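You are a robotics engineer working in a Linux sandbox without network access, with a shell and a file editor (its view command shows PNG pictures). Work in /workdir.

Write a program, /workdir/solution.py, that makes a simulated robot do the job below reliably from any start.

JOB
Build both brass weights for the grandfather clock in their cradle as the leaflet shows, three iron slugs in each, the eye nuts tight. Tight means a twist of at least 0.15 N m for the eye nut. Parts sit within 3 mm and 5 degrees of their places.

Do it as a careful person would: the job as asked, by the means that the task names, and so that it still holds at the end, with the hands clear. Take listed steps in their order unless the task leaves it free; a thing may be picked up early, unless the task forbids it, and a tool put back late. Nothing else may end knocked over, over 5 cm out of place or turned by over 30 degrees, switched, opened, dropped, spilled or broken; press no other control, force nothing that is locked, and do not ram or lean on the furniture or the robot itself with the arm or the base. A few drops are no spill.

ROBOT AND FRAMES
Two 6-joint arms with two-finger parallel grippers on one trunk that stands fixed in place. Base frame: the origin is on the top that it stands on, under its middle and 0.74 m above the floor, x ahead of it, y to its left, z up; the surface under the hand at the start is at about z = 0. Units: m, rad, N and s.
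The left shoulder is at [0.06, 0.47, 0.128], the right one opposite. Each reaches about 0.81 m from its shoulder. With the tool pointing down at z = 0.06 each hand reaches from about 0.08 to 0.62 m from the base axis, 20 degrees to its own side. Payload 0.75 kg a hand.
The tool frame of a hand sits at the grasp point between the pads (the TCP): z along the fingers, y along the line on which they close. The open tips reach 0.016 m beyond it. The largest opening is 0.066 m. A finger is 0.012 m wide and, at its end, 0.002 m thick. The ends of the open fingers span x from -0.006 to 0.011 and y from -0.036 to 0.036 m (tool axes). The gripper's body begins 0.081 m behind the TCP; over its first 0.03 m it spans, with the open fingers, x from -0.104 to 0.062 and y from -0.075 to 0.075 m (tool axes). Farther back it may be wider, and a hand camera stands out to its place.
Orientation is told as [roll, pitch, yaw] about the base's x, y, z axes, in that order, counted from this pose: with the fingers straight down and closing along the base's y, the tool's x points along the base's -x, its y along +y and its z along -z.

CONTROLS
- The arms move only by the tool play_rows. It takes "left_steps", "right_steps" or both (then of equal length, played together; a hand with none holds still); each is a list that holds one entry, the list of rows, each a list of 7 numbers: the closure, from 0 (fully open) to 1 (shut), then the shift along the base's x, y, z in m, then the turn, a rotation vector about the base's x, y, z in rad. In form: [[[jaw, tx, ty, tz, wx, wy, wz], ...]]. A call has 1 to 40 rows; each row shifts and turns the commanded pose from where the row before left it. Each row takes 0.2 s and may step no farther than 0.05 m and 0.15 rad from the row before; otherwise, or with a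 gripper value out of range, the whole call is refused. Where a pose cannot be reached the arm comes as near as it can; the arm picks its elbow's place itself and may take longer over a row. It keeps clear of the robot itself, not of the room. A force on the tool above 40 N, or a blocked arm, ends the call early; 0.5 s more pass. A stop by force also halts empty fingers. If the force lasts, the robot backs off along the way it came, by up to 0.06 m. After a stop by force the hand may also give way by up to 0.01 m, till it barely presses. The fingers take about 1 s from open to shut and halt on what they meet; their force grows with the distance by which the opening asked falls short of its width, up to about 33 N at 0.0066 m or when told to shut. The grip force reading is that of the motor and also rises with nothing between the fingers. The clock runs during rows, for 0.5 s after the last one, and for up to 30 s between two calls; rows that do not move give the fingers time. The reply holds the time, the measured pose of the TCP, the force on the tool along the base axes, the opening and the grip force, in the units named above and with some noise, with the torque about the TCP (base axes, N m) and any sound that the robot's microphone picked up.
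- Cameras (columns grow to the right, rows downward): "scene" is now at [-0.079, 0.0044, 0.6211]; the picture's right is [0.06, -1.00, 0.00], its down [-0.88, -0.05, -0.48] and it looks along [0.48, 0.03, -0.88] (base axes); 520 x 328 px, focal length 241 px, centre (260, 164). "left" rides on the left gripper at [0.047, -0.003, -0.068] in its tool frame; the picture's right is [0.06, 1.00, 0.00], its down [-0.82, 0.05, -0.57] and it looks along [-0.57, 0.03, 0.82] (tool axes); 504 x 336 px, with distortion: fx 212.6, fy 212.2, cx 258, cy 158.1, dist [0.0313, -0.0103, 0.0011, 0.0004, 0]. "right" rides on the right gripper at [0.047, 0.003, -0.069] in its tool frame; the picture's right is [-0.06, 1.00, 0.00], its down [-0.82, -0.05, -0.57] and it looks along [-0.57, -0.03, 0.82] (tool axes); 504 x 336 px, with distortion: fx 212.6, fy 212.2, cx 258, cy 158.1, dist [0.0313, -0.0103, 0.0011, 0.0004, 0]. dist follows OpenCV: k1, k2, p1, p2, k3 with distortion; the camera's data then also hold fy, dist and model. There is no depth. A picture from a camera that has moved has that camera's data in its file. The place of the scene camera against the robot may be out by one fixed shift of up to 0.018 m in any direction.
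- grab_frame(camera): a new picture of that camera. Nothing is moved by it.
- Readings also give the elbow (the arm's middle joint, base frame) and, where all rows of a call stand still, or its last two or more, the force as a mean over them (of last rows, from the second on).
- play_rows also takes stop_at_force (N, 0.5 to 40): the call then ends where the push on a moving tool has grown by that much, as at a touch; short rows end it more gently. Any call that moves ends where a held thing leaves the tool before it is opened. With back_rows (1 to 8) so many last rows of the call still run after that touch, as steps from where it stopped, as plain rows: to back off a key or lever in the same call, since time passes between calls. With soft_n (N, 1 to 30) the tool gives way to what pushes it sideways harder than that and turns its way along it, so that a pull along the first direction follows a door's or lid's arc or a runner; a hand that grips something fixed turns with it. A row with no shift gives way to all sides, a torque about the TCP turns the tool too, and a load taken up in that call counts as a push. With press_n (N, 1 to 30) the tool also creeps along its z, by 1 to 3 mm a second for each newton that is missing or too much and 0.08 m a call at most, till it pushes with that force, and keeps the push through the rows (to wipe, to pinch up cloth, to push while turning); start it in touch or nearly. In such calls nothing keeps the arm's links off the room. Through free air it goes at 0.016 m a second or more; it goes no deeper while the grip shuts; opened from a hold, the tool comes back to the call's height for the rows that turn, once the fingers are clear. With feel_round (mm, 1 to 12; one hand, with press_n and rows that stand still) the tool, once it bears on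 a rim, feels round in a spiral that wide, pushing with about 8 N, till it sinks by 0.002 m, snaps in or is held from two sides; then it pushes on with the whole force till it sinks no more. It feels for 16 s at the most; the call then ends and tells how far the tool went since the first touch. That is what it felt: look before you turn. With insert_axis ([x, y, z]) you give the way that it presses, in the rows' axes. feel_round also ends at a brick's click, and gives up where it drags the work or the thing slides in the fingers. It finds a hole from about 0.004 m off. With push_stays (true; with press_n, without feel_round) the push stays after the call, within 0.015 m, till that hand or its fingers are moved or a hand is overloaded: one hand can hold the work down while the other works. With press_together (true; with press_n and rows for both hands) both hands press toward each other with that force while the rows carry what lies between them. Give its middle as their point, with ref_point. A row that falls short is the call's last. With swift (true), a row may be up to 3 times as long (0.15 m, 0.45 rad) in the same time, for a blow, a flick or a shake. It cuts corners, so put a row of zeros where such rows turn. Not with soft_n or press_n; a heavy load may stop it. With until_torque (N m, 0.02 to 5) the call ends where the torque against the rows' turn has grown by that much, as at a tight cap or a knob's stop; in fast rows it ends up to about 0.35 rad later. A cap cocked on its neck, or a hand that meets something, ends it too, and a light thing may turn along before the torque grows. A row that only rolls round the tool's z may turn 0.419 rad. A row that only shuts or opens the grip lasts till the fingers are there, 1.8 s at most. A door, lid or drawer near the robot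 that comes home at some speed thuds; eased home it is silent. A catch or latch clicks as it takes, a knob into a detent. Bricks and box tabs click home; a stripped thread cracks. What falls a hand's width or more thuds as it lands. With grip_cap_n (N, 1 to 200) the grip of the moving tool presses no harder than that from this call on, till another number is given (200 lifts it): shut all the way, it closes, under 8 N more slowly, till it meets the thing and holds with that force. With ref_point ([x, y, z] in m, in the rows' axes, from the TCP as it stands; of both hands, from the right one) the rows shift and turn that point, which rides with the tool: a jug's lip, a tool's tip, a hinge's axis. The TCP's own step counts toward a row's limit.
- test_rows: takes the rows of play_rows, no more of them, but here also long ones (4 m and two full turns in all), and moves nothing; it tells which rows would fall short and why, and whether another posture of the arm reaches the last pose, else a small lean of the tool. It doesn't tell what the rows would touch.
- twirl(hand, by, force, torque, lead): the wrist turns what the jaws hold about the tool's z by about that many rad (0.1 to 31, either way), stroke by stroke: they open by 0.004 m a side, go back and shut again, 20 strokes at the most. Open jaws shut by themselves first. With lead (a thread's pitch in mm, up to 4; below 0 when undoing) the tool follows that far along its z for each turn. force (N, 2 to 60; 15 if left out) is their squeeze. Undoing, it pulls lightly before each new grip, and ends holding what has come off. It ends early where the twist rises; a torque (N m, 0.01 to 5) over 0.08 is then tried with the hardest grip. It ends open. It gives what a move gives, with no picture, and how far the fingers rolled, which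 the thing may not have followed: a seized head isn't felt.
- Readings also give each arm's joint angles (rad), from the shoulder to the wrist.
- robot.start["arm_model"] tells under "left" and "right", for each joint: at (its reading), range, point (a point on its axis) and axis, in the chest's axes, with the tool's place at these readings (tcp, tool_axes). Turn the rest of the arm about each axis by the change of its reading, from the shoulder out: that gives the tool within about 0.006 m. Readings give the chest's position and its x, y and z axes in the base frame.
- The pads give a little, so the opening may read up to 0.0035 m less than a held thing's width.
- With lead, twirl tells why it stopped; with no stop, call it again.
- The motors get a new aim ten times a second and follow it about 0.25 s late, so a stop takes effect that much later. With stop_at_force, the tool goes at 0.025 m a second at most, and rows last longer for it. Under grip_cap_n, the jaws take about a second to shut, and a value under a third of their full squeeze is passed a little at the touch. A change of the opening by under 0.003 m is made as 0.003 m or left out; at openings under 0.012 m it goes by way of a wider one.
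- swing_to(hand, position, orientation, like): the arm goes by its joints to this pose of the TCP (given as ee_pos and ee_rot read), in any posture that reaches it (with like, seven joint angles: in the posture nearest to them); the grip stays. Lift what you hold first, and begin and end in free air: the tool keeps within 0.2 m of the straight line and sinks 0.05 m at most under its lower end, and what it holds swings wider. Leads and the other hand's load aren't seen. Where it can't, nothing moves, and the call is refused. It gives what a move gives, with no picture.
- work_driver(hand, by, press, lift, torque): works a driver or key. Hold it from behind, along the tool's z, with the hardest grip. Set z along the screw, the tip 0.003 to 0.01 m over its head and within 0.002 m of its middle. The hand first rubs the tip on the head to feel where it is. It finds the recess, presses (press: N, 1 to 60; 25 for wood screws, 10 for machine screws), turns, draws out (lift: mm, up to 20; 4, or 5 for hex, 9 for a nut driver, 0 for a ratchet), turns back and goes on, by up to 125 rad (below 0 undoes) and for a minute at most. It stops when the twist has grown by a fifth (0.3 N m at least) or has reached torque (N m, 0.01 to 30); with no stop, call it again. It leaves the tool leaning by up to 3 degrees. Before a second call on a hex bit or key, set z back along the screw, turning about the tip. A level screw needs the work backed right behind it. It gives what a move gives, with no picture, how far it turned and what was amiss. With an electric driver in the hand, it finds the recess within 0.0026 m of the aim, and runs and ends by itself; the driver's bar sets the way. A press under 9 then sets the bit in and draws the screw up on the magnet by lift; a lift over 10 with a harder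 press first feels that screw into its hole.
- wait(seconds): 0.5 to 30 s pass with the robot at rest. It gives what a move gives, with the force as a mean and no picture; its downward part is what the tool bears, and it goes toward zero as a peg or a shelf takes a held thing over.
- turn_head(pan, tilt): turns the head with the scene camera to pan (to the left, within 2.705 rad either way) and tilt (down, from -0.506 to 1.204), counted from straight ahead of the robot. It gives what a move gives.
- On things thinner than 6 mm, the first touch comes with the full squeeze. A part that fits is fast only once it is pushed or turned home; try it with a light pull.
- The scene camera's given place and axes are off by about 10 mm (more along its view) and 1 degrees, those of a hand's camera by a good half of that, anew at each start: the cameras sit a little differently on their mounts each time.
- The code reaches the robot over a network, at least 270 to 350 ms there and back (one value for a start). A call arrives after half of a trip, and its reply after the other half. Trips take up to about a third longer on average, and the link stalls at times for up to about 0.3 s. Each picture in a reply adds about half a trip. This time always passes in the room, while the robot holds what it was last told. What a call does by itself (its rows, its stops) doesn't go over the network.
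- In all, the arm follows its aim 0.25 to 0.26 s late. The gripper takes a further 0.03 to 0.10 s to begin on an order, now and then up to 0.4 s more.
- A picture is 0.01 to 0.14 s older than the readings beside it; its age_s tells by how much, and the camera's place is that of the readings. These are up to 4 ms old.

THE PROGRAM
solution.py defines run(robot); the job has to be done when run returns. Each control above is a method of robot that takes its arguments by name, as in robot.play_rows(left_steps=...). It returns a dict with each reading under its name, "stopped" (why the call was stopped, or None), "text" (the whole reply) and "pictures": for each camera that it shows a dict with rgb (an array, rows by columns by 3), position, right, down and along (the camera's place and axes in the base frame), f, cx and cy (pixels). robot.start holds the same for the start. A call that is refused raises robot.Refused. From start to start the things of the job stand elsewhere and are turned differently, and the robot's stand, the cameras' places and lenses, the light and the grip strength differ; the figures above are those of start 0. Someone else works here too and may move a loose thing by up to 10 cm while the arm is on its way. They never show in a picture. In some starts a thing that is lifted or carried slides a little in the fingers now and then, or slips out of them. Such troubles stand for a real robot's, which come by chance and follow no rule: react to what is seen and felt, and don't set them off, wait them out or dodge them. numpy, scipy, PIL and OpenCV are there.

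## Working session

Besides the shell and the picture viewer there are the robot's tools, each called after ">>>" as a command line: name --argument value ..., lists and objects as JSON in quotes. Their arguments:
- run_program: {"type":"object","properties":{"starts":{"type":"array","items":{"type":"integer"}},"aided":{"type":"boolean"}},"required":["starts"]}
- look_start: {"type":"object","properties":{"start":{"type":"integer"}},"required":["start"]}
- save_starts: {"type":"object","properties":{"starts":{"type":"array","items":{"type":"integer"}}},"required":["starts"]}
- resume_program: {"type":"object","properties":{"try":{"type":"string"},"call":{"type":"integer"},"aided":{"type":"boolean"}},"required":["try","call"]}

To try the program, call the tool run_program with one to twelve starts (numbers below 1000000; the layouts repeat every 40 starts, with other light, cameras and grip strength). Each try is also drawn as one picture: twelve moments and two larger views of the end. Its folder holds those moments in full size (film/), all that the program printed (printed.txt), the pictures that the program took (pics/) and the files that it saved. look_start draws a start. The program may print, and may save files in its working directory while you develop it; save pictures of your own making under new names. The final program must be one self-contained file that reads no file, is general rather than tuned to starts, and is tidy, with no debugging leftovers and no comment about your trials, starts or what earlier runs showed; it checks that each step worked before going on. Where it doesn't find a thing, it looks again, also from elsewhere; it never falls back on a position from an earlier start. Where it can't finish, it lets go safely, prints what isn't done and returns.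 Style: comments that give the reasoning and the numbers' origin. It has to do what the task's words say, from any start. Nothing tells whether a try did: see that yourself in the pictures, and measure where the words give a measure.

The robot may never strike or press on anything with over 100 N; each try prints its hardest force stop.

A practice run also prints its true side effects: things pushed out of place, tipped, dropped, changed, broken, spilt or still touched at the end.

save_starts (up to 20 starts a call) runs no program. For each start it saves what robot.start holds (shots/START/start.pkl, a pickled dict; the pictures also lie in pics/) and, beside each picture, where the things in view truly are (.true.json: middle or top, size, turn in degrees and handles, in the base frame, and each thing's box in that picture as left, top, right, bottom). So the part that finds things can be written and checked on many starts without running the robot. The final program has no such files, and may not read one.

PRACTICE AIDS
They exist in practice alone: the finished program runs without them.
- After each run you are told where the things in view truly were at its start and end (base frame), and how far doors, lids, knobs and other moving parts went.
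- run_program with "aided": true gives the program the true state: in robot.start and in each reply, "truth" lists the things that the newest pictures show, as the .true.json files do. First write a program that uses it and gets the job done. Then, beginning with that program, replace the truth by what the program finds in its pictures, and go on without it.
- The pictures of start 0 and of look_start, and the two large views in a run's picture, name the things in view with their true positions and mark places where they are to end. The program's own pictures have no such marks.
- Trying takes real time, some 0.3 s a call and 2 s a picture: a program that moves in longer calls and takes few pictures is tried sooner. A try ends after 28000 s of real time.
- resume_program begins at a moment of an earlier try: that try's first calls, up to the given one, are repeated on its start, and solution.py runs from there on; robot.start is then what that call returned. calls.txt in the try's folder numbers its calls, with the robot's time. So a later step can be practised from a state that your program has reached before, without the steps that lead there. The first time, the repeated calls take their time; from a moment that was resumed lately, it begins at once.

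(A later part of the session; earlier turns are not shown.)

```bash
cd /workdir; cat src/60_plan.py
```

```text
# ------------------------------------------------------------------ planning
# The grips on each part, as (tilt of the fingers from its axis, height on the
# axis, how far beyond the TCP that lies).
# A slant lets the rod pass in front of the hand. The flat tops and the nuts are
# taken with the very fingertips.
GRIPS = {"spindle": [(tilt, 0.09, 0.004) for tilt in (40, 52, 64, -52)],
         "slug": [(0, 0.026, 0.002), (17, 0.026, 0.002), (32, 0.026, 0.002), (42, 0.026, 0.002),
                  (51, 0.027, 0.003), (59, 0.031, 0.003), (-48, 0.027, 0.003)],
         "shell": [(tilt, 0.115, 0.003) for tilt in (15, 32, 45, 58, -48)],
         "top": [(tilt, 0.0105, 0.012) for tilt in (0, 18, 32, 42)],
         "nut": [(tilt, 0.0072, 0.0115) for tilt in (60, 74, 86, -60, -74, -86, 0, 30)]}
SPINS = rad(np.arange(0, 360, 10))
# A pose scores up to 1 with ample room all round, and 0 where it just fails.
GOOD_ENOUGH, EASY = 0.15, 0.35


def pre_opening(kind):
    return min(WIDTH[kind] + 0.024, FULL_OPENING)


def grip_poses(part):
    """Tool poses (grips x spins) that hold a part where it is."""
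    tilt, height, beyond = np.array(GRIPS[part.kind]).T[..., None]
    R = part.R @ attitude(SPINS, rad(tilt))
    return part.along(height[..., None]) - beyond[..., None] * R[..., 2] - PAD_MIDDLE * R[..., 0], R


def spins_of(part):
    """The turns about its own axis that make no difference to a grip on a part.
    A lying nut is taken across its eye, a standing one flat to it."""
    if part.kind == "nut" and (part.yaw_known or not part.upright):
        return SPINS[9 * part.upright::18]
    return SPINS


def rest_poses(kind, spot):
    """Ways to put a part down: on its foot, or a nut flat and facing any way."""
    lying = [resting(kind, spot, rad(103), 0.018, azimuth) for azimuth in SPINS[::4] if kind == "nut"]
    return lying + [Thing(kind, spot)]


def carrying_poses(held, p, R):
    """Tool poses that bring a held part to the place p with the axes R."""
    tool = R @ held.R.T
    return p - tool @ held.p, tool


def own_gap(centres, radii):
    """Room between a hand and its own upper arm."""
    apart = norm(centres[..., :-10, None, :] - centres[..., None, -3:, :], axis=-1)
    return (apart - radii[:-10, None] - radii[-3:]).min((-1, -2))


def arm_gap(centres, radii, arm, q):
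    """Room between spheres and an arm at these joint angles."""
    theirs, sizes = arm.spheres(q, arm.in_tool())
    square = (centres**2).sum(-1)[..., None] + (theirs**2).sum(-1) - 2 * centres @ theirs.T
    return (np.sqrt(np.maximum(square, 0)) - sizes).min(-1) - radii


def room_round(arm, q, in_tool, solids, others):
    """Room round an arm at joint angles q, with the other arm at any of 'others'."""
    centres, radii = arm.spheres(q, in_tool)
    gap = gaps(centres, radii, solids + [TABLE])
    for theirs in others:
        gap = np.minimum(gap, arm_gap(centres, radii, arm.other, theirs) - 0.025)
    return np.minimum(gap.min(-1), own_gap(centres, radii) + 0.02)


def way_points(arm, goal, count):
    """Postures to go by: folded ones, those that the arm came by, then random
    ones. These lie close to either end, or above it and the more turned and
    drawn in the farther from it."""
    but_waist = np.arange(6) > 0
    ends, like = np.array([arm.q, goal]), RANDOM.integers(2, size=count)
    p, R = arm.pose(ends[like])
    spread = RANDOM.uniform(0, 1, count)
    about = turn(2, spread * (ends[1 - like, 0] - ends[like, 0] + RANDOM.normal(0, 0.3, count)))
    p = arm.shoulder + (about @ (p - arm.shoulder)[..., None])[..., 0]
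    p += np.outer(np.sqrt(RANDOM.uniform(0, 1, count)) * np.maximum(0.32 - p[:, 2], 0.08), UP)
    p -= (np.sqrt(spread) * RANDOM.uniform(0, 0.45, count))[:, None] * (p - arm.shoulder) * [1, 1, 0]
    # A held part stays upright only by way of yaws between those at the ends.
    yaw = np.where(np.arange(count) % 2, spread * RANDOM.normal(0, 1, count), RANDOM.uniform(-np.pi, np.pi, count))
    above = arm.joints(p, turn(2, yaw) @ about @ R)
    close = ends[like] + spread[:, None] * RANDOM.normal(0, [0.15, 0.3, 0.3, 0.5, 0.4, 0.6], (count, 6))
    folded = above + RANDOM.uniform(0, 1, (count, 1)) * (PARK - above) * but_waist
    nodes = RANDOM.permutation(np.vstack([above, folded, close[::2]]))
    nodes = np.vstack([PARK, ends + (PARK - ends) * but_waist, *arm.trail, nodes])
    return nodes[range_left(nodes) > 0]


def match_grips(pick, put, part, into_socket):
    """Scores for carrying a part with each grip and spin. A round part can be
    put down facing any way. A spindle fits its socket in four ways only, and as
    long as its boss has not been seen it should be possible to meet any."""
    if not into_socket:
        reach = put.max(1, keepdims=True)
    else:
        quarters = put.reshape(len(put), 4, -1).max(1)
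        if part.yaw_known:
            reach = np.tile(np.minimum(quarters, np.roll(quarters, 1, 1)), 4)
        else:
            reach = np.maximum(quarters, 0).mean(1, keepdims=True)
    return np.minimum(pick, reach) * (1 + 0.1 * np.maximum(pick, reach))


class Scene:
    """What is known to be on the table, and what the arms can do among it."""

    def __init__(self, fixtures, loose, table):
        self.fixtures, self.loose, self.cradle = fixtures, loose, fixtures[0]
        self.steps = [0, 0]  # how far each weight has got
        self.stacks = [[], []]
        self.doubtful = []  # room kept free round a part that has gone missing
        # Cells well inside the table's edges; the things on it leave holes to fill.
        table = ndimage.minimum_filter(ndimage.maximum_filter(table, 25), 25 + 30)
        self.ground = GRID[::8, ::8][table[::8, ::8]]

    def seat(self, index, height=0.0):
        return self.cradle.p + self.cradle.R[:, 1] * SOCKET_OFFSET * (2 * index - 1) + height * UP

    def set_steps(self, index, steps):
        self.steps[index] = steps
        self.stacks[index] = [Thing(f"stack {steps}", self.seat(index), self.cradle.R)] if steps else []

    def later(self, steps, without=None):
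        """The scene after so many steps, with the loose parts that are then left."""
        scene = copy.copy(self)
        scene.steps, scene.stacks, scene.doubtful = [0, 0], [[], []], []
        scene.loose = [part for part in self.loose if LAST_STEP[part.kind] >= steps and part is not without]
        for index in (0, 1):
            scene.set_steps(index, max(steps, self.steps[index]))
        return scene

    def beneath(self, index):
        return self.stacks[index] or [self.cradle]

    def needed(self):
        return Counter(kind for steps in self.steps for kind, _ in STEPS[steps:])

    def missing(self):
        """The kinds of part of which fewer are known than are still needed."""
        return list(self.needed() - Counter(part.kind for part in self.loose))

    def surplus(self):
        """The parts of a kind of which there seem to be too many."""
        kinds = Counter(part.kind for part in self.loose) - self.needed()
        return [part for part in self.loose if part.kind in kinds]

    def things(self):
        return self.fixtures + self.loose + self.stacks[0] + self.stacks[1]

    def obstacles(self, without=()):
        # The window sill runs along behind the leaflet. A hand that went round
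        # the back of the mast would hardly find its way home.
        sill = Solid(self.cradle.p + [0.65, 0, 0], (0.2, 2, 0.22))
        divide = Solid((-0.2, 0, 0.45), (0.2, 0, 0.3))
        lugs = Solid(self.cradle.p, (0.01, 0.134, 0.005), self.cradle.R)
        things = [thing for thing in self.things() if thing not in without]
        return solids_of(things) + MAST + ARM_BASES + [sill, divide, lugs] + self.doubtful

    def columns(self, arm, part, p, R, beneath=()):
        """Judge tool poses that hold a part at rest on the table or on a stack.
        The hand comes straight down to such a pose and leaves straight up, both
        with the part and without. Gives a score, positive where this can be
        done, and the rise after which the arm is free to swing."""
        shape, p, R = p.shape[:-1], p.reshape(-1, 3), R.reshape(-1, 3, 3)
        score, rise = np.full(len(p), -1.0), np.zeros(len(p))
        can = (range_left(arm.joints(p, R)) > 0) & (np.abs(R[:, 2, 1]) < 0.3)
        if not beneath and part.lowest > 0.008:  # it has landed on the cradle or the board
            beneath = [min(self.fixtures[:2], key=lambda block: block.solids()[0].distance(part.p))]
        if can.any():
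            p, R = p[can], R[can]
            least = np.maximum(top_of([part, *beneath]) + 0.028 - p[:, 2],
                               max(top_of(beneath) + 0.024 - part.p[2], 0.04))
            rises = np.c_[least[:, None] * np.linspace(0, 1, 6), least[:, None] + [0.03, 0.06, 0.1]]
            q = arm.joints(p[:, None] + rises[..., None] * UP, R[:, None])
            others, own = self.obstacles([part, *beneath]), [TABLE] + solids_of([part, *beneath])
            room = []
            for opening, heights in ((pre_opening(part.kind), slice(0, 5)), (FULL_OPENING, slice(5, 9))):
                centres, radii = arm.spheres(np.nan_to_num(q[:, heights]), hand_spheres(opening))
                close = gaps(centres, radii, own)
                fingers = close[..., :FINGER_SPHERES]  # they have to come near, but not touch
                fingers[:] = np.where(fingers < -0.0015, -1, fingers + 0.02)
                room.append(np.minimum(np.minimum(close, gaps(centres, radii, others)).min(-1),
                                       own_gap(centres, radii)))
            room = np.hstack(room)
            carried = part.spheres()
            lifted = gaps(carried[:, :3] + rises[..., None, None] * UP, carried[:, 3], others).min(-1)
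            free = (room > 0.018) & (lifted > 0.012) & (np.arange(9) >= 5)
            first, rows = free.argmax(1), np.arange(len(p))
            quality = np.minimum((room - 0.005) / 0.013, range_left(q) / 0.2)
            if part.kind == "slug":
                quality = np.minimum(quality, strength_left(q) / 0.06)
            worst = np.minimum.accumulate(quality, 1)[rows, first]
            # The arm moves most evenly with its elbow bent and its forearm little rolled.
            q = np.nan_to_num(q)
            even = 1 - 0.08 * np.abs(q[:, 0, 3]) - 0.6 * ramp(q[rows, first, 2], 1.2, 0.6)
            score[can] = np.where(free.any(1), np.minimum(worst, 1) * even, -1)
            rise[can] = rises[rows, first]
        return score.reshape(shape), rise.reshape(shape)

    def grip_scores(self, arm, part, beneath=()):
        p, R = grip_poses(part)
        p[:, ~np.isin(SPINS, spins_of(part))] = np.nan
        return self.columns(arm, part, p, R, beneath)[0]

    def fitting_scores(self, arm, index):
        """Scores of the grips for putting the next part on a weight."""
        kind, height = STEPS[self.steps[index]]
        return self.grip_scores(arm, Thing(kind, self.seat(index, height), self.cradle.R), self.beneath(index))

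    def free_spots(self, room, without=()):
        """Free places on the table before the robot."""
        spots = self.ground[(np.abs(self.ground[:, 0] - 0.28) < 0.26) & (np.abs(self.ground[:, 1]) < 0.4)]
        return spots[gaps(spots + 0.015 * UP, np.array([room]), self.obstacles(without)) > 0]

    def dragging(self, arm, nut, end):
        """The best way to set the shut fingertips into a lying nut's eye and to
        draw it to a spot: the score, and the tool's pose in the eye."""
        tilt = np.repeat(rad([0, 15, -15, 30, -30, 42, -42]), 18)
        R = attitude(np.tile(SPINS[::2], 7), tilt)
        # The lower corner of the 0.012 m wide tips goes to the eye's middle.
        eye = nut.along(RING_MIDDLE) * [1, 1, 0]
        p = eye - FINGERTIP * R[..., 2] - (PAD_MIDDLE + 0.006 * np.sin(tilt))[:, None] * R[..., 0]
        way = np.vstack([np.outer([0.07, 0.035], UP), np.outer(np.linspace(0, 1, 6), end - eye),
                         end - eye + np.outer([0.035, 0.07], UP)])
        q = arm.joints(p[:, None] + way, R[:, None])
        centres, radii = arm.spheres(np.nan_to_num(q), hand_spheres(0))
        room = gaps(centres, radii, self.obstacles([nut]))
        room[..., :FINGER_SPHERES] += 0.005
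        room = np.minimum(room.min(-1), own_gap(centres, radii))
        score = np.minimum(np.minimum((room - 0.005) / 0.013, range_left(q) / 0.2).min(1), 1)
        score *= 1 - 0.5 * np.abs(tilt) - 0.08 * np.abs(np.nan_to_num(q[:, 2, 3]))
        return score.max(), p[score.argmax()], R[score.argmax()]

    def route(self, arm, goal):
        """Corners of a way in joint space, from a small random road map whose
        edges are only checked when a shortest way uses them. It keeps 0.03 m of
        room, or less where there is no other way."""
        start, in_tool, solids, others = arm.q, arm.in_tool(), self.obstacles(), [arm.other.q]
        ends, axes = arm.pose(np.array([start, goal]))
        end_room = room_round(arm, np.array([start, goal]), in_tool, solids, others)

        def lean(R):
            return np.arccos(np.clip((R @ arm.held.R[:, 2])[..., 2], -1, 1))

        def passable(q, margin):
            """The arm may begin and end in a tight place if it gains room from
            there. A part is kept near upright, so as not to swivel."""
            p, R = arm.pose(q)
            wanted = (end_room - 0.003 + 6 * margin * norm(p[:, None] - ends, axis=-1)).min(-1)
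            good = room_round(arm, q, in_tool, solids, others) > np.minimum(wanted, margin)
            if arm.held:
                good &= lean(R) < max(rad(45 if margin > 0.025 else 65), lean(axes).max() + rad(10))
            if arm.held and arm.held.kind == "slug":
                good &= strength_left(q) > min(strength_left(start), 0) - 0.01
            return good

        def passable_edge(a, b, margin):
            line = a + np.linspace(0, 1, int(joint_distance(a, b) / margin) + 3)[:, None] * (b - a)
            return passable(line[::6], margin).all() and passable(line, margin).all()

        if passable_edge(start, goal, 0.03):
            return [goal]
        for count, margin in ((150, 0.03), (400, 0.03), (600, 0.022), (1200, 0.015)):
            nodes = way_points(arm, goal, count)
            nodes = np.vstack([start, goal, nodes[passable(nodes, margin)][:count // 3]])
            length = joint_distance(nodes[:, None], nodes)
            cost, checked = length + 0.15 + 0.1 * length**2, set()
            while len(checked) < count:
                total, before = dijkstra(cost, indices=0, return_predecessors=True)
                if not np.isfinite(total[1]):
                    break
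                way = [1]
                while way[0] != 0:
                    way.insert(0, before[way[0]])
                for edge in zip(way, way[1:]):
                    if edge not in checked:
                        checked.add(edge)
                        if not passable_edge(*nodes[list(edge)], margin):
                            cost[edge] = cost[edge[::-1]] = np.inf
                            break
                else:
                    return list(nodes[way[1:]])
        return None

    def viewpoints(self, arm, points, elevations, distances, subjects=(), others=()):
        """Joint angles from which a hand camera sees these points, with the
        azimuth of its sight and a score. The points come to lie just beyond the
        fingertips in the picture, 20 degrees from the tool's z. The other arm
        may go on to the joint angles 'others' meanwhile."""
        azimuth, elevation, distance = (g.ravel() for g in np.meshgrid(SPINS, rad(elevations), distances))
        sight = heading(azimuth) * np.cos(elevation)[:, None] - np.sin(elevation)[:, None] * UP
        eye = points.mean(0) - distance[:, None] * sight
        R = attitude(azimuth, rad(70) - elevation)
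        q = arm.joints(eye - R @ arm.mount[0], R)
        can = range_left(q) > 0.02
        q, eye, azimuth, distance = q[can], eye[can], azimuth[can], distance[can]
        room = room_round(arm, q, hand_spheres(FULL_OPENING), self.obstacles(), [arm.other.q, *others])
        rays = points[:, None] + np.linspace(0.25, 0.9, 12)[:, None] * (eye[:, None, None] - points[:, None])
        solids = [solid for solid in self.obstacles(subjects) if solid not in self.doubtful]
        clear = np.minimum(gaps(rays, np.zeros(1), solids), arm_gap(rays, 0, arm.other, arm.other.q))
        shown = ramp(clear.min(-1), 0.0, 0.01).mean(-1)
        score = shown * ramp(room, 0.02, 0.03) * np.sqrt(min(distances) / distance)
        good = (score > 0.2) & (shown > 0.6)
        return q[good], azimuth[good], score[good]
```

```bash
cd /workdir; sed -n 1,330p src/70_job.py
```

```text
# ------------------------------------------------------------------- the job
# Poses (x, y, z, azimuth, tilt) from which the left hand photographs the table;
# the right hand takes their mirror images. In this order the arm stays above
# all that can stand on the table, and the wrist turns enough to show its errors.
SURVEY = [(0.25, 0.2, 0.24, -120, 30), (0.15, 0.55, 0.33, -105, -15), (0.55, 0.35, 0.33, -150, -30),
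          (0.15, 0.1, 0.28, 120, -45), (0.35, 0.3, 0.33, -165, -45), (0.2, 0.15, 0.28, -150, -45),
          (0.25, 0.35, 0.28, -105, -45), (0.1, 0.05, 0.24, -15, -15), (0.3, 0.25, 0.33, 90, 0),
          (0.6, 0.4, 0.33, 120, -45), (0.35, 0.3, 0.33, 75, -15), (0.35, 0.3, 0.33, 45, 15)]
SEARCH_SPOTS = np.array([(x, y, 0) for x, ys in ((-0.02, (-0.2, 0.2)), (0.25, (-0.5, -0.25, 0, 0.25, 0.5)),
                                                 (0.5, (-0.45, -0.15, 0.15, 0.45))) for y in ys])
# How high a part's foot is when it meets the socket, the rod or the slugs.
ENTRY = {"spindle": CRADLE_TOP, "slug": ROD_TIP, "shell": 0.159, "top": ROD_TIP, "nut": ROD_TIP}
# From what height above its place a part is only pressed gently, and from what
# height it may be let go. The fingertips that hold a top may meet the shell's rim
# first, from where it drops in. A nut that is not well on the rod would fall off.
LANDING = {"top": (0.006, 0.0075), "nut": (0.004, 0.0016)}
NUT_START = 0.182  # the foot of a nut whose countersink rests on the rod
THIN_WALL_GRIP = 15  # N, for the shells
# The twist that is put on a nut beyond the wrist's friction (N m): twice what
# the job asks, and short of the 0.45 at which the eye prises the fingers open.
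TIGHT = 0.3
MOST_SETBACKS = 12  # in a row
MOST_ATTEMPTS = 90  # in all; the job takes 16 if every part lies handy


class Job:
    def __init__(self, robot):
        self.robot, self.scene = robot, None
        self.arms = left, right = [Arm(robot, side) for side in ("left", "right")]
        left.other, right.other = right, left
        self.slack_nuts = {}  # those that are on a rod but not yet tight, by weight
        self.last_seen = np.zeros(3)  # where a search for missing parts begins
        self.setbacks = 0  # since the last part went on

    def varied(self, scores):
        """Scores with some chance in them after a setback, so that a retry goes
        about it in another way."""
        return scores * (1 - min(0.3 * self.setbacks, 0.8) * RANDOM.random(np.shape(scores)))

    # Moving and looking.
    def reach(self, arm, goal):
        """Swing to these joint angles if there is a free way. Gives whether there was."""
        arm.leave()
        if not arm.held:
            arm.jaw = 0.0
        way = self.scene.route(arm, goal)
        if way:
            arm.swing(way)
        return bool(way)

    def go(self, arm, goal):
        if not self.reach(arm, goal):
            raise Trouble(f"the {arm.side} arm finds no free way")

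    def park(self, arm):
        if joint_distance(arm.q, PARK) > 0.15:
            self.go(arm, PARK)

    def view(self, arm):
        """A picture in which what the fingers and the other arm hide is marked."""
        view = View(arm, *arm.photograph())
        own, other = (np.c_[a.spheres(a.q, hand_spheres(float(a.reading("opening"))))] for a in (arm, arm.other))
        view.screens = np.vstack([own[:FINGER_SPHERES * (arm.jaw > 0)], other])
        return view

    def observe(self, arm, viewpoints, count=1, apart=np.pi):
        """Take pictures from the best of these viewpoints that are near at hand.
        Their azimuths are spread out, modulo the angle 'apart'."""
        (q, azimuth, score), views = viewpoints, []
        for _ in range(count + 3):
            if len(views) == count or score.max(initial=0) <= 0:
                break
            best = self.varied(score / (1 + 0.15 * joint_distance(q, arm.q))).argmax()
            if self.reach(arm, q[best]):
                views.append(self.view(arm))
                score = score * ramp(np.abs(wrap(azimuth - azimuth[best], apart)), 0, apart / max(count, 3))
            else:
                score = score * (joint_distance(q, q[best]) > 0.5)
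        return views

    # Knowing where the parts are.
    def survey(self):
        """Photograph the table, calibrate the arms on it and find all on it."""
        for arm in self.arms:
            arm.swing([arm.q - 0.2 * np.eye(6)[1], PARK])  # up by the shoulder first
        shots = []
        for turned in (0, 12):
            for arm, mirror in zip(self.arms, (1, -1)):
                for x, y, z, azimuth, tilt in SURVEY:
                    q = arm.joints(np.array([x, mirror * y, z]), attitude(rad(mirror * azimuth), rad(tilt)))
                    arm.swing([np.clip(q + rad(turned) * np.eye(6)[5], Q_LOW, Q_HIGH)])
                    shots.append((arm, *arm.photograph()))
                arm.swing([PARK])
                arm.lens = Lens([picture for taker, picture, _ in shots if taker is arm])
            views = [View(*shot) for shot in shots]
            agreement = align_landmarks(views, self.arms)
            fixtures = find_fixtures(views)
            if fixtures and agreement > 0.6:
                parts = find_parts(views, fixtures)
                calibrate(views, fixtures, parts)
                if len(parts) < 2 * len(STEPS):  # the views agree better now
                    parts += find_parts(views, fixtures + parts)
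                self.scene = Scene(fixtures, parts, plan_of(views, 0.0)["table"] > 0.6)
                return
        raise Trouble("the cradle and what stands round it were not found")

    def lose(self, part):
        """Forget a part, and keep clear of where it may be until it is found."""
        self.scene.loose = [other for other in self.scene.loose if other is not part]
        self.last_seen = part.p * [1, 1, 0]
        self.scene.doubtful.append(post(*part.p[:2], 0.13, part.height))

    def gone(self, views):
        """The loose parts in whose place the pictures show bare table."""
        def bare(view, part):
            core = part.pieces()[0][1].mean(0) + 0.004 * np.vstack([np.eye(3), -np.eye(3)])
            return view.shows(core[0], 0.45) and view.looks("table", view.project(core)).mean() > 0.8

        return [part for part in self.scene.loose if any(bare(view, part) for view in views)]

    def search(self):
        """Look for missing parts: in their own place if they were lost above it,
        then from where the last one was lost outward."""
        scene = self.scene
        for index in (0, 1):
            kind = STEPS[min(scene.steps[index], len(STEPS) - 1)][0]
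            near = norm(self.last_seen - scene.seat(index)) < 0.04 or self.setbacks > 1
            if near and kind in scene.missing() and scene.steps[index] == min(scene.steps):
                self.examine(index)
        for part in scene.surplus():  # one of them was taken for what it is not
            self.lose(part)
        for spot in [self.last_seen] + sorted(SEARCH_SPOTS, key=lambda spot: norm(spot - self.last_seen)):
            if not scene.missing():
                break
            arm = self.arms[int(spot[1] < 0)]
            self.park(arm.other)
            views = self.observe(arm, scene.viewpoints(arm, spot[None], (50, 65, 80), (0.3, 0.35)), 3, 2 * np.pi)
            scene.loose = [part for part in scene.loose if part not in self.gone(views)]
            scene.loose += find_parts(views, scene.things(), scene.fixtures[:2])
        if scene.missing():
            self.last_seen = SEARCH_SPOTS[np.argmax(norm(SEARCH_SPOTS - self.last_seen, axis=1))] / 2
            raise Trouble(f"nowhere to be seen: {', '.join(scene.missing())}")
        scene.doubtful = []

    def locate(self, view, part, least, turns=(0,)):
        """Refine a loose part's place, starting from these turns of it, and make
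        sure that nothing has gone. The part counts as gone if its share of
        support is under 'least'. The fit may raise it a little, as the camera's
        height is only known to a millimetre."""
        spread, guesses = (0.02, 0.02, 0.0004, 0, 0, 0 if part.upright and part.kind != "nut" else 0.5), []
        for R in turn(2, turns):
            for reaches in ((14, 8, 4, 2, 2), (6, 4, 2, 2)):
                guesses.append(part.carried_by(part.middle - R @ part.middle, R))
                fit([view], guesses[-1:], reaches, spread, pointing=0.0003)
        seen = max(guesses, key=lambda guess: support([view], guess)[0])
        share = support([view], seen)[1]
        if share >= 0.45:
            part.p[:2], part.R = seen.p[:2], seen.R
        lost = [other for other in self.gone([view]) if other is not part] + [part] * int(share < least)
        for thing in lost:
            self.lose(thing)
        if lost:
            raise Trouble(f"a {lost[0].kind} is not where it was")

    def look_at(self, arm, part):
        self.park(arm.other)
        points = np.array([part.along(0.01), part.along(0.7 * part.height)])
        for view in self.observe(arm, self.scene.viewpoints(arm, points, (35, 50, 65), (0.17, 0.21, 0.26), [part])):
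            # A part that stands in a shadow shows poorly; a search has then just found it.
            self.locate(view, part, max(0.45 - 0.15 * self.setbacks, 0), SPINS[::3] if part.kind == "nut" else (0,))

    # Handling parts.
    def pick(self, arm, part, rate):
        """Take a part off the table. 'rate' turns the scores of its grips there
        into scores for the whole way that it is to go."""
        scene = self.scene
        self.look_at(arm, part)
        rating = rate(scene.grip_scores(arm, part))
        if rating.max() <= 0:
            raise Trouble(f"a {part.kind} cannot be reached after all")
        grip = np.unravel_index(self.varied(rating).argmax(), rating.shape)
        p, R = (array[grip] for array in grip_poses(part))
        rise = scene.columns(arm, part, p, R)[1]
        self.go(arm, arm.joints(p + rise * UP, R))
        arm.way_out = p[2] + rise
        view = self.view(arm)
        if part.kind != "spindle" and view.shows(part.along(0.8 * part.height)):
            self.locate(view, part, least=0)
            p, R = (array[grip] for array in grip_poses(part))
        if pre_opening(part.kind) < FULL_OPENING:
            arm.set_opening(pre_opening(part.kind))
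        arm.settle(p + (rise - 0.006) * UP, R, 0.0015)
        left = arm.lower(p, R)
        if left > 0.004:
            self.lose(part)
            raise Trouble(f"the fingers met something on their way to a {part.kind}")
        before = arm.pose()
        arm.set_opening(0, grip_cap_n=THIN_WALL_GRIP if part.kind == "shell" else 200)
        # The pads draw the part into the plane midway between them.
        held = part.seen_from(*before)
        gripped = held.along(GRIPS[part.kind][grip[0]][1]) * [1, 0, 1]
        held.R = from_rotvec(np.cross(held.R[:, 2], unit(held.R[:, 2] * [1, 0, 1]))) @ held.R
        held.p = gripped - held.R[:, 2] * GRIPS[part.kind][grip[0]][1]
        arm.held = held
        scene.loose.remove(part)
        self.check_hold(arm)
        arm.leave()
        self.check_hold(arm)

    def holds(self, arm):
        """The pads give by up to 0.0035 m."""
        width = WIDTH[arm.held.kind]
        return max(width - 0.006, EMPTY) < arm.reading("opening") < width + 0.003

    def check_hold(self, arm):
        if not self.holds(arm):
            raise Trouble(f"the {arm.held.kind} is not between the fingers")

    def release(self, arm):
        """Let go, rise and open wide. Gives the part as it was left."""
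        part, arm.held = arm.held.carried_by(*arm.pose()), None
        arm.set_opening(pre_opening(part.kind), grip_cap_n=200)
        arm.leave()
        if arm.jaw > 0:
            arm.set_opening(FULL_OPENING)
        return part

    def measure(self, arm, views, references=()):
        """Find how the held part lies in the fingers, and where the references
        are against it."""
        p, R = arm.pose()
        views = views + [self.view(arm)]
        share, part, references = fit_held(views, arm.held, p, R, references)
        if share < 0.3:
            raise Trouble(f"the {part.kind} in the hand cannot be made out")
        arm.held = part.seen_from(p, R)
        return references

    def placing(self, arm, placed, spins, beneath=()):
        """The best of these turns about its axis for bringing the held part to
        a pose: the score, the turn, and the rise above the tool's pose there."""
        p, R = carrying_poses(arm.held, placed.p, placed.R @ turn(2, spins))
        score, rise = self.scene.columns(arm, placed, p, R, beneath)
        best = self.varied(score / (1 + 0.05 * joint_distance(np.nan_to_num(arm.joints(p, R)), arm.q))).argmax()
        return score[best], spins[best], rise[best]

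    def carry(self, arm, placed, spins, beneath=()):
        """Bring the held part above a pose, by the best turn about its axis to
        which there is a way. Gives that turn, or None."""
        for _ in range(min(len(spins), 3)):
            score, spin, rise = self.placing(arm, placed, spins, beneath)
            p, R = carrying_poses(arm.held, placed.p, placed.R @ turn(2, spin))
            if score > 0 and self.reach(arm, arm.joints(p + rise * UP, R)):
                self.check_hold(arm)
                arm.way_out = p[2] + rise
                return spin
            spins = spins[np.abs(wrap(spins - spin)) > 0.7]
        return None

    def find_boss(self, arm, index):
        """Hold a spindle up for the other camera, which sees the square boss
        under the disc from the side. Its outline tells the yaw."""
        scene = self.scene
        for height in (0.17, 0.13, 0.09, 0.05):
            q = arm.joints(*carrying_poses(arm.held, scene.seat(index, height), turn(2, SPINS)))
            room = room_round(arm, np.nan_to_num(q), arm.in_tool(), scene.obstacles(), [arm.other.q])
            score = np.minimum(range_left(q) / 0.2, ramp(room, 0.01, 0.03)) - 0.1 * np.abs(np.nan_to_num(q[:, 3]))
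            if score.max() > 0.5:
                break
        self.go(arm, q[self.varied(score / (1 + 0.1 * joint_distance(np.nan_to_num(q), arm.q))).argmax()])
        boss = arm.held.carried_by(*arm.pose()).along(0.007)
        viewpoints = scene.viewpoints(arm.other, boss[None], (0, 6, 12), (0.15, 0.18, 0.22))
        views = self.observe(arm.other, viewpoints, 4, np.pi / 2)
        self.measure(arm, views)
        spindle = arm.held.carried_by(*arm.pose())
        spindle.R = spindle.R @ turn(2, boss_yaw(views, spindle))
        spindle.yaw_known = True
        arm.held = spindle.seen_from(*arm.pose())

    def put_on(self, arm, index):
        """Add the held part to a weight."""
        scene, (kind, height) = self.scene, STEPS[self.scene.steps[index]]
        if kind == "spindle" and not arm.held.yaw_known:
            self.find_boss(arm, index)
        height = NUT_START if kind == "nut" else height
        yaws = bearing(scene.cradle.R[:, 0]) + SPINS[::9 if kind == "spindle" else 1]
        beneath, target = scene.beneath(index), scene.seat(index, height)
        self.park(arm.other)
        yaw = self.carry(arm, Thing(kind, target), yaws, beneath)
        if yaw is None:
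            self.set_aside(arm)
            raise Trouble(f"the {kind} needs another grip")
        p, R = carrying_poses(arm.held, target, turn(2, yaw))
        # The other camera looks along the line on which the fingers close, so
        # that it sees what the hand's own camera cannot judge.
        part = arm.held.carried_by(*arm.pose())
        points = np.array([part.along(0.01), Thing(kind, target).along(0.7 * part.height)])
        q, azimuth, score = scene.viewpoints(
            arm.other, points, (12, 22, 32, 42), np.array([0.16, 0.19, 0.23, 0.28]) + 0.3 * np.ptp(points[:, 2]),
            beneath + [scene.cradle], arm.joints(np.array([p, (p + arm.pose()[0]) / 2]), R))
        score = score * (0.3 + np.abs(heading(azimuth) @ R[:, 1]))
        views = self.observe(arm.other, (q, azimuth, score), 1 if kind in ("slug", "shell") else 2)
        seen = self.measure(arm, views, [scene.cradle] + scene.stacks[index])[-1]
        shift = seen.along(ENTRY[kind]) - beneath[0].along(ENTRY[kind])
        target = target + shift * [1, 1, 0]
        if self.placing(arm, Thing(kind, target), np.array([yaw]), beneath)[0] <= -0.2:
            raise Trouble(f"the {kind} has slid too far in the fingers")
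        gently, slack = LANDING.get(kind, (0.002, 0.0035))
        # A boss turned by over 4 degrees stays in the socket's chamfer or on its rim.
        for twist in rad([0, 5, -5, 10, -10]):
            p, R = carrying_poses(arm.held, target, turn(2, yaw + twist))
            arm.settle(p + (ENTRY[kind] + 0.012 - height) * UP, R)
            left = arm.lower(p, R, [ENTRY[kind] - height], gently)
            self.check_hold(arm)
            if kind != "spindle" or left < 0.008:
                break
        else:
            arm.held.yaw_known = False
        if left > slack + 0.0003 * min(self.setbacks, 3):
            raise Trouble(f"the {kind} stuck {1000 * left:.0f} mm above its place")
        part = self.release(arm)
        if not (self.accept(index, [self.view(taker) for taker in self.arms]) or self.examine(index)):
            self.lose(part)
            raise Trouble(f"the {kind} did not stay in its place")

    def accept(self, index, views):
        """Count a weight's next part as put on if the pictures show it there."""
        scene, (kind, height) = self.scene, STEPS[self.scene.steps[index]]
```

```bash
cd /workdir; sed -n 330,640p src/70_job.py
```

```text
        scene, (kind, height) = self.scene, STEPS[self.scene.steps[index]]
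        part = find_seated(views, kind, scene.seat(index, NUT_START if kind == "nut" else height))
        if part:
            scene.set_steps(index, scene.steps[index] + 1)
            self.setbacks = 0
            if kind == "nut":
                self.slack_nuts[index] = part
        return bool(part)

    def examine(self, index):
        """Look from two sides whether a weight's next part is on it."""
        kind, height = STEPS[self.scene.steps[index]]
        return self.accept(index, self.side_views(Thing(kind, self.scene.seat(index, height))))

    def side_views(self, part):
        """Two pictures of a part in its place on a weight."""
        scene = self.scene
        arm = self.arms[int(part.p[1] < 0) ^ self.setbacks % 2]
        scene.doubtful.append(post(*part.p[:2], 0.04, 0.23))
        try:
            self.park(arm.other)
            return self.observe(arm, scene.viewpoints(arm, part.middle[None], (15, 30, 45), (0.19, 0.23, 0.28),
                                                      scene.stacks[0] + scene.stacks[1]), 2)
        finally:
            scene.doubtful.pop()

    # Making parts reachable.
    def hemmed(self, part):
        """Whether a part will be hard to take by the time that it is needed."""
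        later = self.scene.later(LAST_STEP[part.kind] + 1, part)
        later.loose = []
        return max(later.grip_scores(arm, part).max() for arm in self.arms) < EASY

    def staging(self, part, reach):
        """A way to rest a part on a free spot, from where it can go on to the
        weights, and which scores well by 'reach'. Gives the score and the part so."""
        scene, kind = self.scene, part.kind
        then, later = (scene.later(LAST_STEP[kind] + more, part) for more in (0, 1))
        seats = [index for index in (0, 1) if scene.steps[index] <= LAST_STEP[kind]]
        fitting = {(arm, index): then.fitting_scores(arm, index) for arm in self.arms for index in seats}
        best = -1, None
        for room in (0.08, 0.05):
            spots = scene.free_spots(room, [part])
            spots = spots[norm(spots - part.p, axis=1) > 0.1]
            for spot in sorted(spots, key=lambda spot: norm(spot - scene.cradle.p + [0.13, 0, 0]))[:120:2]:
                for placed in rest_poses(kind, spot):
                    score = reach(placed)
                    if score > max(best[0], 0):
                        picks = {arm: later.grip_scores(arm, placed) for arm in self.arms}
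                        onward = min((max(match_grips(picks[arm], fitting[arm, index], placed, kind == "spindle").max()
                                          for arm in self.arms) for index in seats), default=1)
                        best = max(best, (min(score, max(onward, 0.01)), placed), key=lambda option: option[0])
                if best[0] > 0.7:
                    return best
        return best

    def set_aside(self, arm):
        """Put the held part down on a free spot of the table."""
        self.park(arm.other)
        part = arm.held.carried_by(*arm.pose())
        score, placed = self.staging(part, lambda placed: self.placing(arm, placed, spins_of(placed))[0])
        if score <= 0 or (spin := self.carry(arm, placed, spins_of(placed))) is None:
            raise Trouble(f"there is no room to put the {part.kind} down")
        placed.R, placed.yaw_known = placed.R @ turn(2, spin), part.yaw_known
        p, R = carrying_poses(arm.held, placed.p, placed.R)
        arm.lower(p - 0.002 * UP, R, near=0.006)
        self.release(arm)
        self.scene.loose.append(placed)

    def relay(self, part, least=0.02):
        """Move a part to where it is easier to take. Gives whether it could."""
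        scene = self.scene
        picks = {arm: scene.grip_scores(arm, part) for arm in self.arms}
        arms = sorted(self.arms, key=lambda arm: -picks[arm].max())
        if part.kind == "nut" and picks[arms[0]].max() < GOOD_ENOUGH and self.drag(part, least):
            return True
        for arm in arms:
            if picks[arm].max() > least:
                def rate(pick, placed):
                    return match_grips(pick, scene.grip_scores(arm, placed), part, False)

                score, goal = self.staging(part, lambda placed: rate(picks[arm], placed).max() / picks[arm].max())
                if score > EASY:
                    self.pick(arm, part, lambda pick: rate(pick, goal))
                    self.set_aside(arm)
                    return True
        return False

    def drag(self, nut, least):
        """Where the open fingers have no room beside a lying nut, their shut
        tips can still bear on its eye and draw it out. Gives whether they can."""
        scene, later = self.scene, self.scene.later(len(STEPS), nut)
        eye, solids, options = nut.along(RING_MIDDLE) * [1, 1, 0], scene.obstacles([nut]), []
        for end in scene.free_spots(0.05, [nut]):
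            if 0.04 < norm(end - eye) < 0.2:
                way = np.outer(np.linspace(0, 1, 12), end - eye)[:, None] + nut.spheres()[:, :3]
                room = np.minimum(gaps(way, np.zeros(1), solids), 0.025)
                if (room > room[0] - 0.001).all():
                    ease = np.mean([max(later.grip_scores(arm, lying).max() for arm in self.arms) for lying in (
                        resting("nut", end, rad(103), RING_MIDDLE, bearing(nut.R[:, 2]) + off) for off in (-0.4, 0.4))])
                    options.append((ease - 2 * norm(end - eye), end))
        plans = [(scene.dragging(arm, nut, end)[0], value, arm, end)
                 for value, end in sorted(options, key=lambda option: -option[0])[:24] for arm in self.arms]
        plans = [plan for plan in plans if plan[0] > least and plan[1] > 0]
        if not plans:
            return False
        _, _, arm, end = max(plans, key=lambda plan: self.varied(min(plan[0], 0.6) + plan[1]))
        self.look_at(arm, nut)
        score, p, R = scene.dragging(arm, nut, end)
        if score <= 0:
            raise Trouble("a nut cannot be reached after all")
        self.go(arm, arm.joints(p + 0.07 * UP, R))
        arm.way_out = p[2] + 0.07
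        arm.set_opening(0.001)
        arm.settle(p + 0.025 * UP, R)
        free = arm.trailing()
        # Slanting tips rest on the wire, up to 0.009 m above the table.
        if arm.lower(p, R, [0.009], near=0.009) < 0.012:
            shift = end - nut.along(RING_MIDDLE) * [1, 1, 0]
            for share in np.linspace(0, 1, int(norm(shift) / 0.015) + 2):
                spare = np.clip(6 * arm.give(), 0.003, 0.009) - (arm.trailing() - free)
                arm.glide(np.r_[(p + share * shift)[:2], max(arm.pose()[0][2] - spare, p[2])], R, step=0.007)
            nut.p = nut.p + shift
        arm.leave()
        self.lose(nut)
        return True

    # The nuts.
    def screwing_pose(self, index, nut):
        """The arm and its joint angles with the fingertips astride the top of the
        eye, as near to upright as it reaches, and a stroke ahead of the wrist."""
        wire = self.scene.seat(index, NUT_START - 0.0025 + RING_MIDDLE + RING_RADIUS)
        for tilt in rad(np.arange(0, 25, 2)):
            for arm in sorted(self.arms, key=lambda arm: norm(arm.shoulder - wire)):
                R = attitude(bearing(wire - arm.shoulder), tilt)
                q = arm.joints(wire - 0.003 * R[:, 2], R)
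                if range_left(q) > 0.03:
                    across = nut.R[:, 0] @ R
                    q[5] = wrap(q[5] + np.arctan2(-across[0], across[1]) + 1.1, np.pi) - 1.1
                    return arm, q
        raise Trouble("no arm reaches the nut from above")

    def tighten(self, index):
        """Screw a nut down, and check by sight that it has come down on the top.
        After a failure the next try begins by looking whether it is still there."""
        scene, nut = self.scene, self.slack_nuts[index]
        if self.setbacks:
            nut.p = scene.seat(index, (NUT_START + STEPS[-1][1]) / 2)
            if not (seen := find_seated(self.side_views(nut), "nut", nut.p)):
                del self.slack_nuts[index]
                scene.set_steps(index, len(STEPS) - 1)
                self.lose(nut)
                raise Trouble("a nut is no longer on its rod")
            nut.R = seen.R
        arm, low = self.screwing_pose(index, nut)
        p, R = arm.pose(low)
        self.park(arm.other)
        # The arm may be at full stretch, so it comes down by the shoulder.
        self.go(arm, low - 0.04 / norm((p - arm.shoulder)[:2]) * np.eye(6)[1])
        arm.way_out = p[2] + 0.04
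        arm.swing([low])
        twist = self.screw(arm, low)
        arm.leave()
        nut.p = scene.seat(index, STEPS[-1][1])
        seen = find_seated(self.side_views(nut), "nut", nut.p)
        if not seen or seen.p[2] > nut.p[2] + 0.0025:
            raise Trouble("a nut has not come down on its top")
        del self.slack_nuts[index]
        self.setbacks = 0
        print(f"Nut {index + 1} took {twist:.2f} N m.")

    def screw(self, arm, low):
        """Run a nut down its thread by half turns, after which the flat eye lies
        between the fingers as before. It takes six turns to the top. A slanting
        hand may bind in a stroke, so the nut only counts as tight when it holds
        against a fresh grip as well. Gives the twist that it has held."""
        friction, snug = 0.0, False
        for _ in range(30):
            arm.settle(arm.pose(low)[0], arm.pose(np.r_[low[:5], arm.goal[5]])[1])
            arm.set_opening(0.01)  # gently first, so that the eye turns flat to the pads
            if not EMPTY < arm.set_opening(0) < 0.009:
                arm.set_opening(FULL_OPENING)
                raise Trouble("the nut's eye is not between the fingers")
            end, twist = arm.q[5] if snug else min(arm.q[5] + np.pi, 1.9), 0.0
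            if snug or arm.roll(end - arm.q[5], until_torque=0.2):
                for _ in range(int((min(end, 1.9) + 0.7 - arm.q[5]) / 0.12)):
                    arm.roll(0.12)
                    if (twist := arm.twist() - friction) >= TIGHT:
                        break
            else:
                friction = min(friction or 1.0, arm.twist())
            arm.set_opening(0.046)
            if snug and twist >= TIGHT:
                return twist
            snug, back = twist >= TIGHT, arm.q[5] - np.pi
            if back > -2.4 and arm.roll(-np.pi):
                arm.roll(back - arm.q[5])
        raise Trouble("the nut does not get tight")

    # The order of work.
    def advance(self):
        """Put on one more part in the leaflet's order, or make that possible."""
        scene, step = self.scene, min(self.scene.steps)
        kind = STEPS[step][0]
        seats = [index for index in (0, 1) if scene.steps[index] == step]
        puts = {(arm, index): scene.fitting_scores(arm, index) for arm in self.arms for index in seats}

        def rate(pick, part, arm, index):
            return match_grips(pick, puts[arm, index], part, kind == "spindle")

        holder = next((arm for arm in self.arms if arm.held), None)
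        if holder:
            if holder.held.kind != kind:
                return self.set_aside(holder)
            return self.put_on(holder, max(seats, key=lambda index: puts[holder, index].max()))
        # Parts that the growing stacks would hem in are put on or moved first.
        hemmed = [part for part in scene.loose if self.hemmed(part)]
        if any(self.relay(part, GOOD_ENOUGH) for part in hemmed if part.kind != kind):
            return None
        parts, options = [part for part in scene.loose if part.kind == kind], []
        for part in parts:
            for arm in self.arms:
                pick = scene.grip_scores(arm, part)
                options += [(rate(pick, part, arm, index).max(), part, arm, index) for index in seats]
        for some, least in ((hemmed, GOOD_ENOUGH), (parts, EASY), (parts, GOOD_ENOUGH)):
            usable = [option for option in options if option[1] in some and option[0] > least]
            if usable:
                _, part, arm, index = max(usable, key=lambda option: self.varied(option[0]))
                self.pick(arm, part, lambda pick: rate(pick, part, arm, index))
                return self.put_on(arm, index)
            if (least == GOOD_ENOUGH or kind == "nut") and any(self.relay(part) for part in some if part in parts):
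                return None
        neighbours = sorted((norm(other.p - part.p), n) for n, other in enumerate(scene.loose)
                            for part in parts if other is not part)
        if not any(self.relay(scene.loose[n]) for distance, n in neighbours if distance < 0.2):
            for part in parts:
                self.lose(part)
            raise Trouble(f"no {kind} can be reached")
        return None

    def recover(self):
        """After a failed step: give up a part that is no longer held, and rise."""
        for arm in self.arms:
            if arm.held and not self.holds(arm):
                self.lose(arm.held.carried_by(*arm.pose()))
                opening, arm.held = pre_opening(arm.held.kind), None
                arm.set_opening(opening, grip_cap_n=200)
            if arm.way_out is None and arm.pose()[0][2] < 0.1:
                arm.way_out = arm.pose()[0][2] + 0.04
            arm.leave()

    def build(self):
        scene, failed = self.scene, False
        for _ in range(MOST_ATTEMPTS):
            if min(scene.steps) == len(STEPS) and not self.slack_nuts:
                return
            try:
                if failed:
                    self.recover()
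                failed = False
                if self.slack_nuts:
                    self.tighten(next(iter(self.slack_nuts)))
                elif scene.missing() and not any(arm.held for arm in self.arms):
                    self.search()
                else:
                    self.advance()
            except Trouble as trouble:
                print(f"Trying again, as {trouble}.")
                self.setbacks, failed = self.setbacks + 1, True
                if self.setbacks > MOST_SETBACKS:
                    raise
        raise Trouble("the work does not come to an end")

    def finish(self):
        """Put down what is still held, and take the hands out of the way. If no
        free spot can be reached, the part is set down on what is under it."""
        for arm in self.arms:
            for last_try in (False, False, False, True):
                try:
                    self.recover()
                    if arm.held and last_try:
                        p, R = arm.pose()
                        arm.way_out = p[2]
                        arm.lower(p - arm.held.carried_by(p, R).p[2] * UP, R)
                        self.release(arm)
                    elif arm.held:
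                        self.set_aside(arm)
                    self.park(arm)
                    break
                except (Trouble, self.robot.Refused) as trouble:
                    print(f"The {arm.side} arm is not clear yet, as {trouble}.")
                    self.setbacks += 1

    def report(self):
        for index in (0, 1):
            steps = self.scene.steps[index] if self.scene else 0
            lacking = [kind for kind, _ in STEPS[steps:]] + ["tightening"] * (index in self.slack_nuts)
            print(f"Weight {index + 1}: " + (f"not done: {', '.join(lacking)}." if lacking else "done."))


def run(robot):
    job = Job(robot)
    try:
        job.survey()
        job.build()
    except (Trouble, robot.Refused) as trouble:
        print(f"Giving up, as {trouble}.")
    if job.scene:
        job.finish()
    job.report()
```

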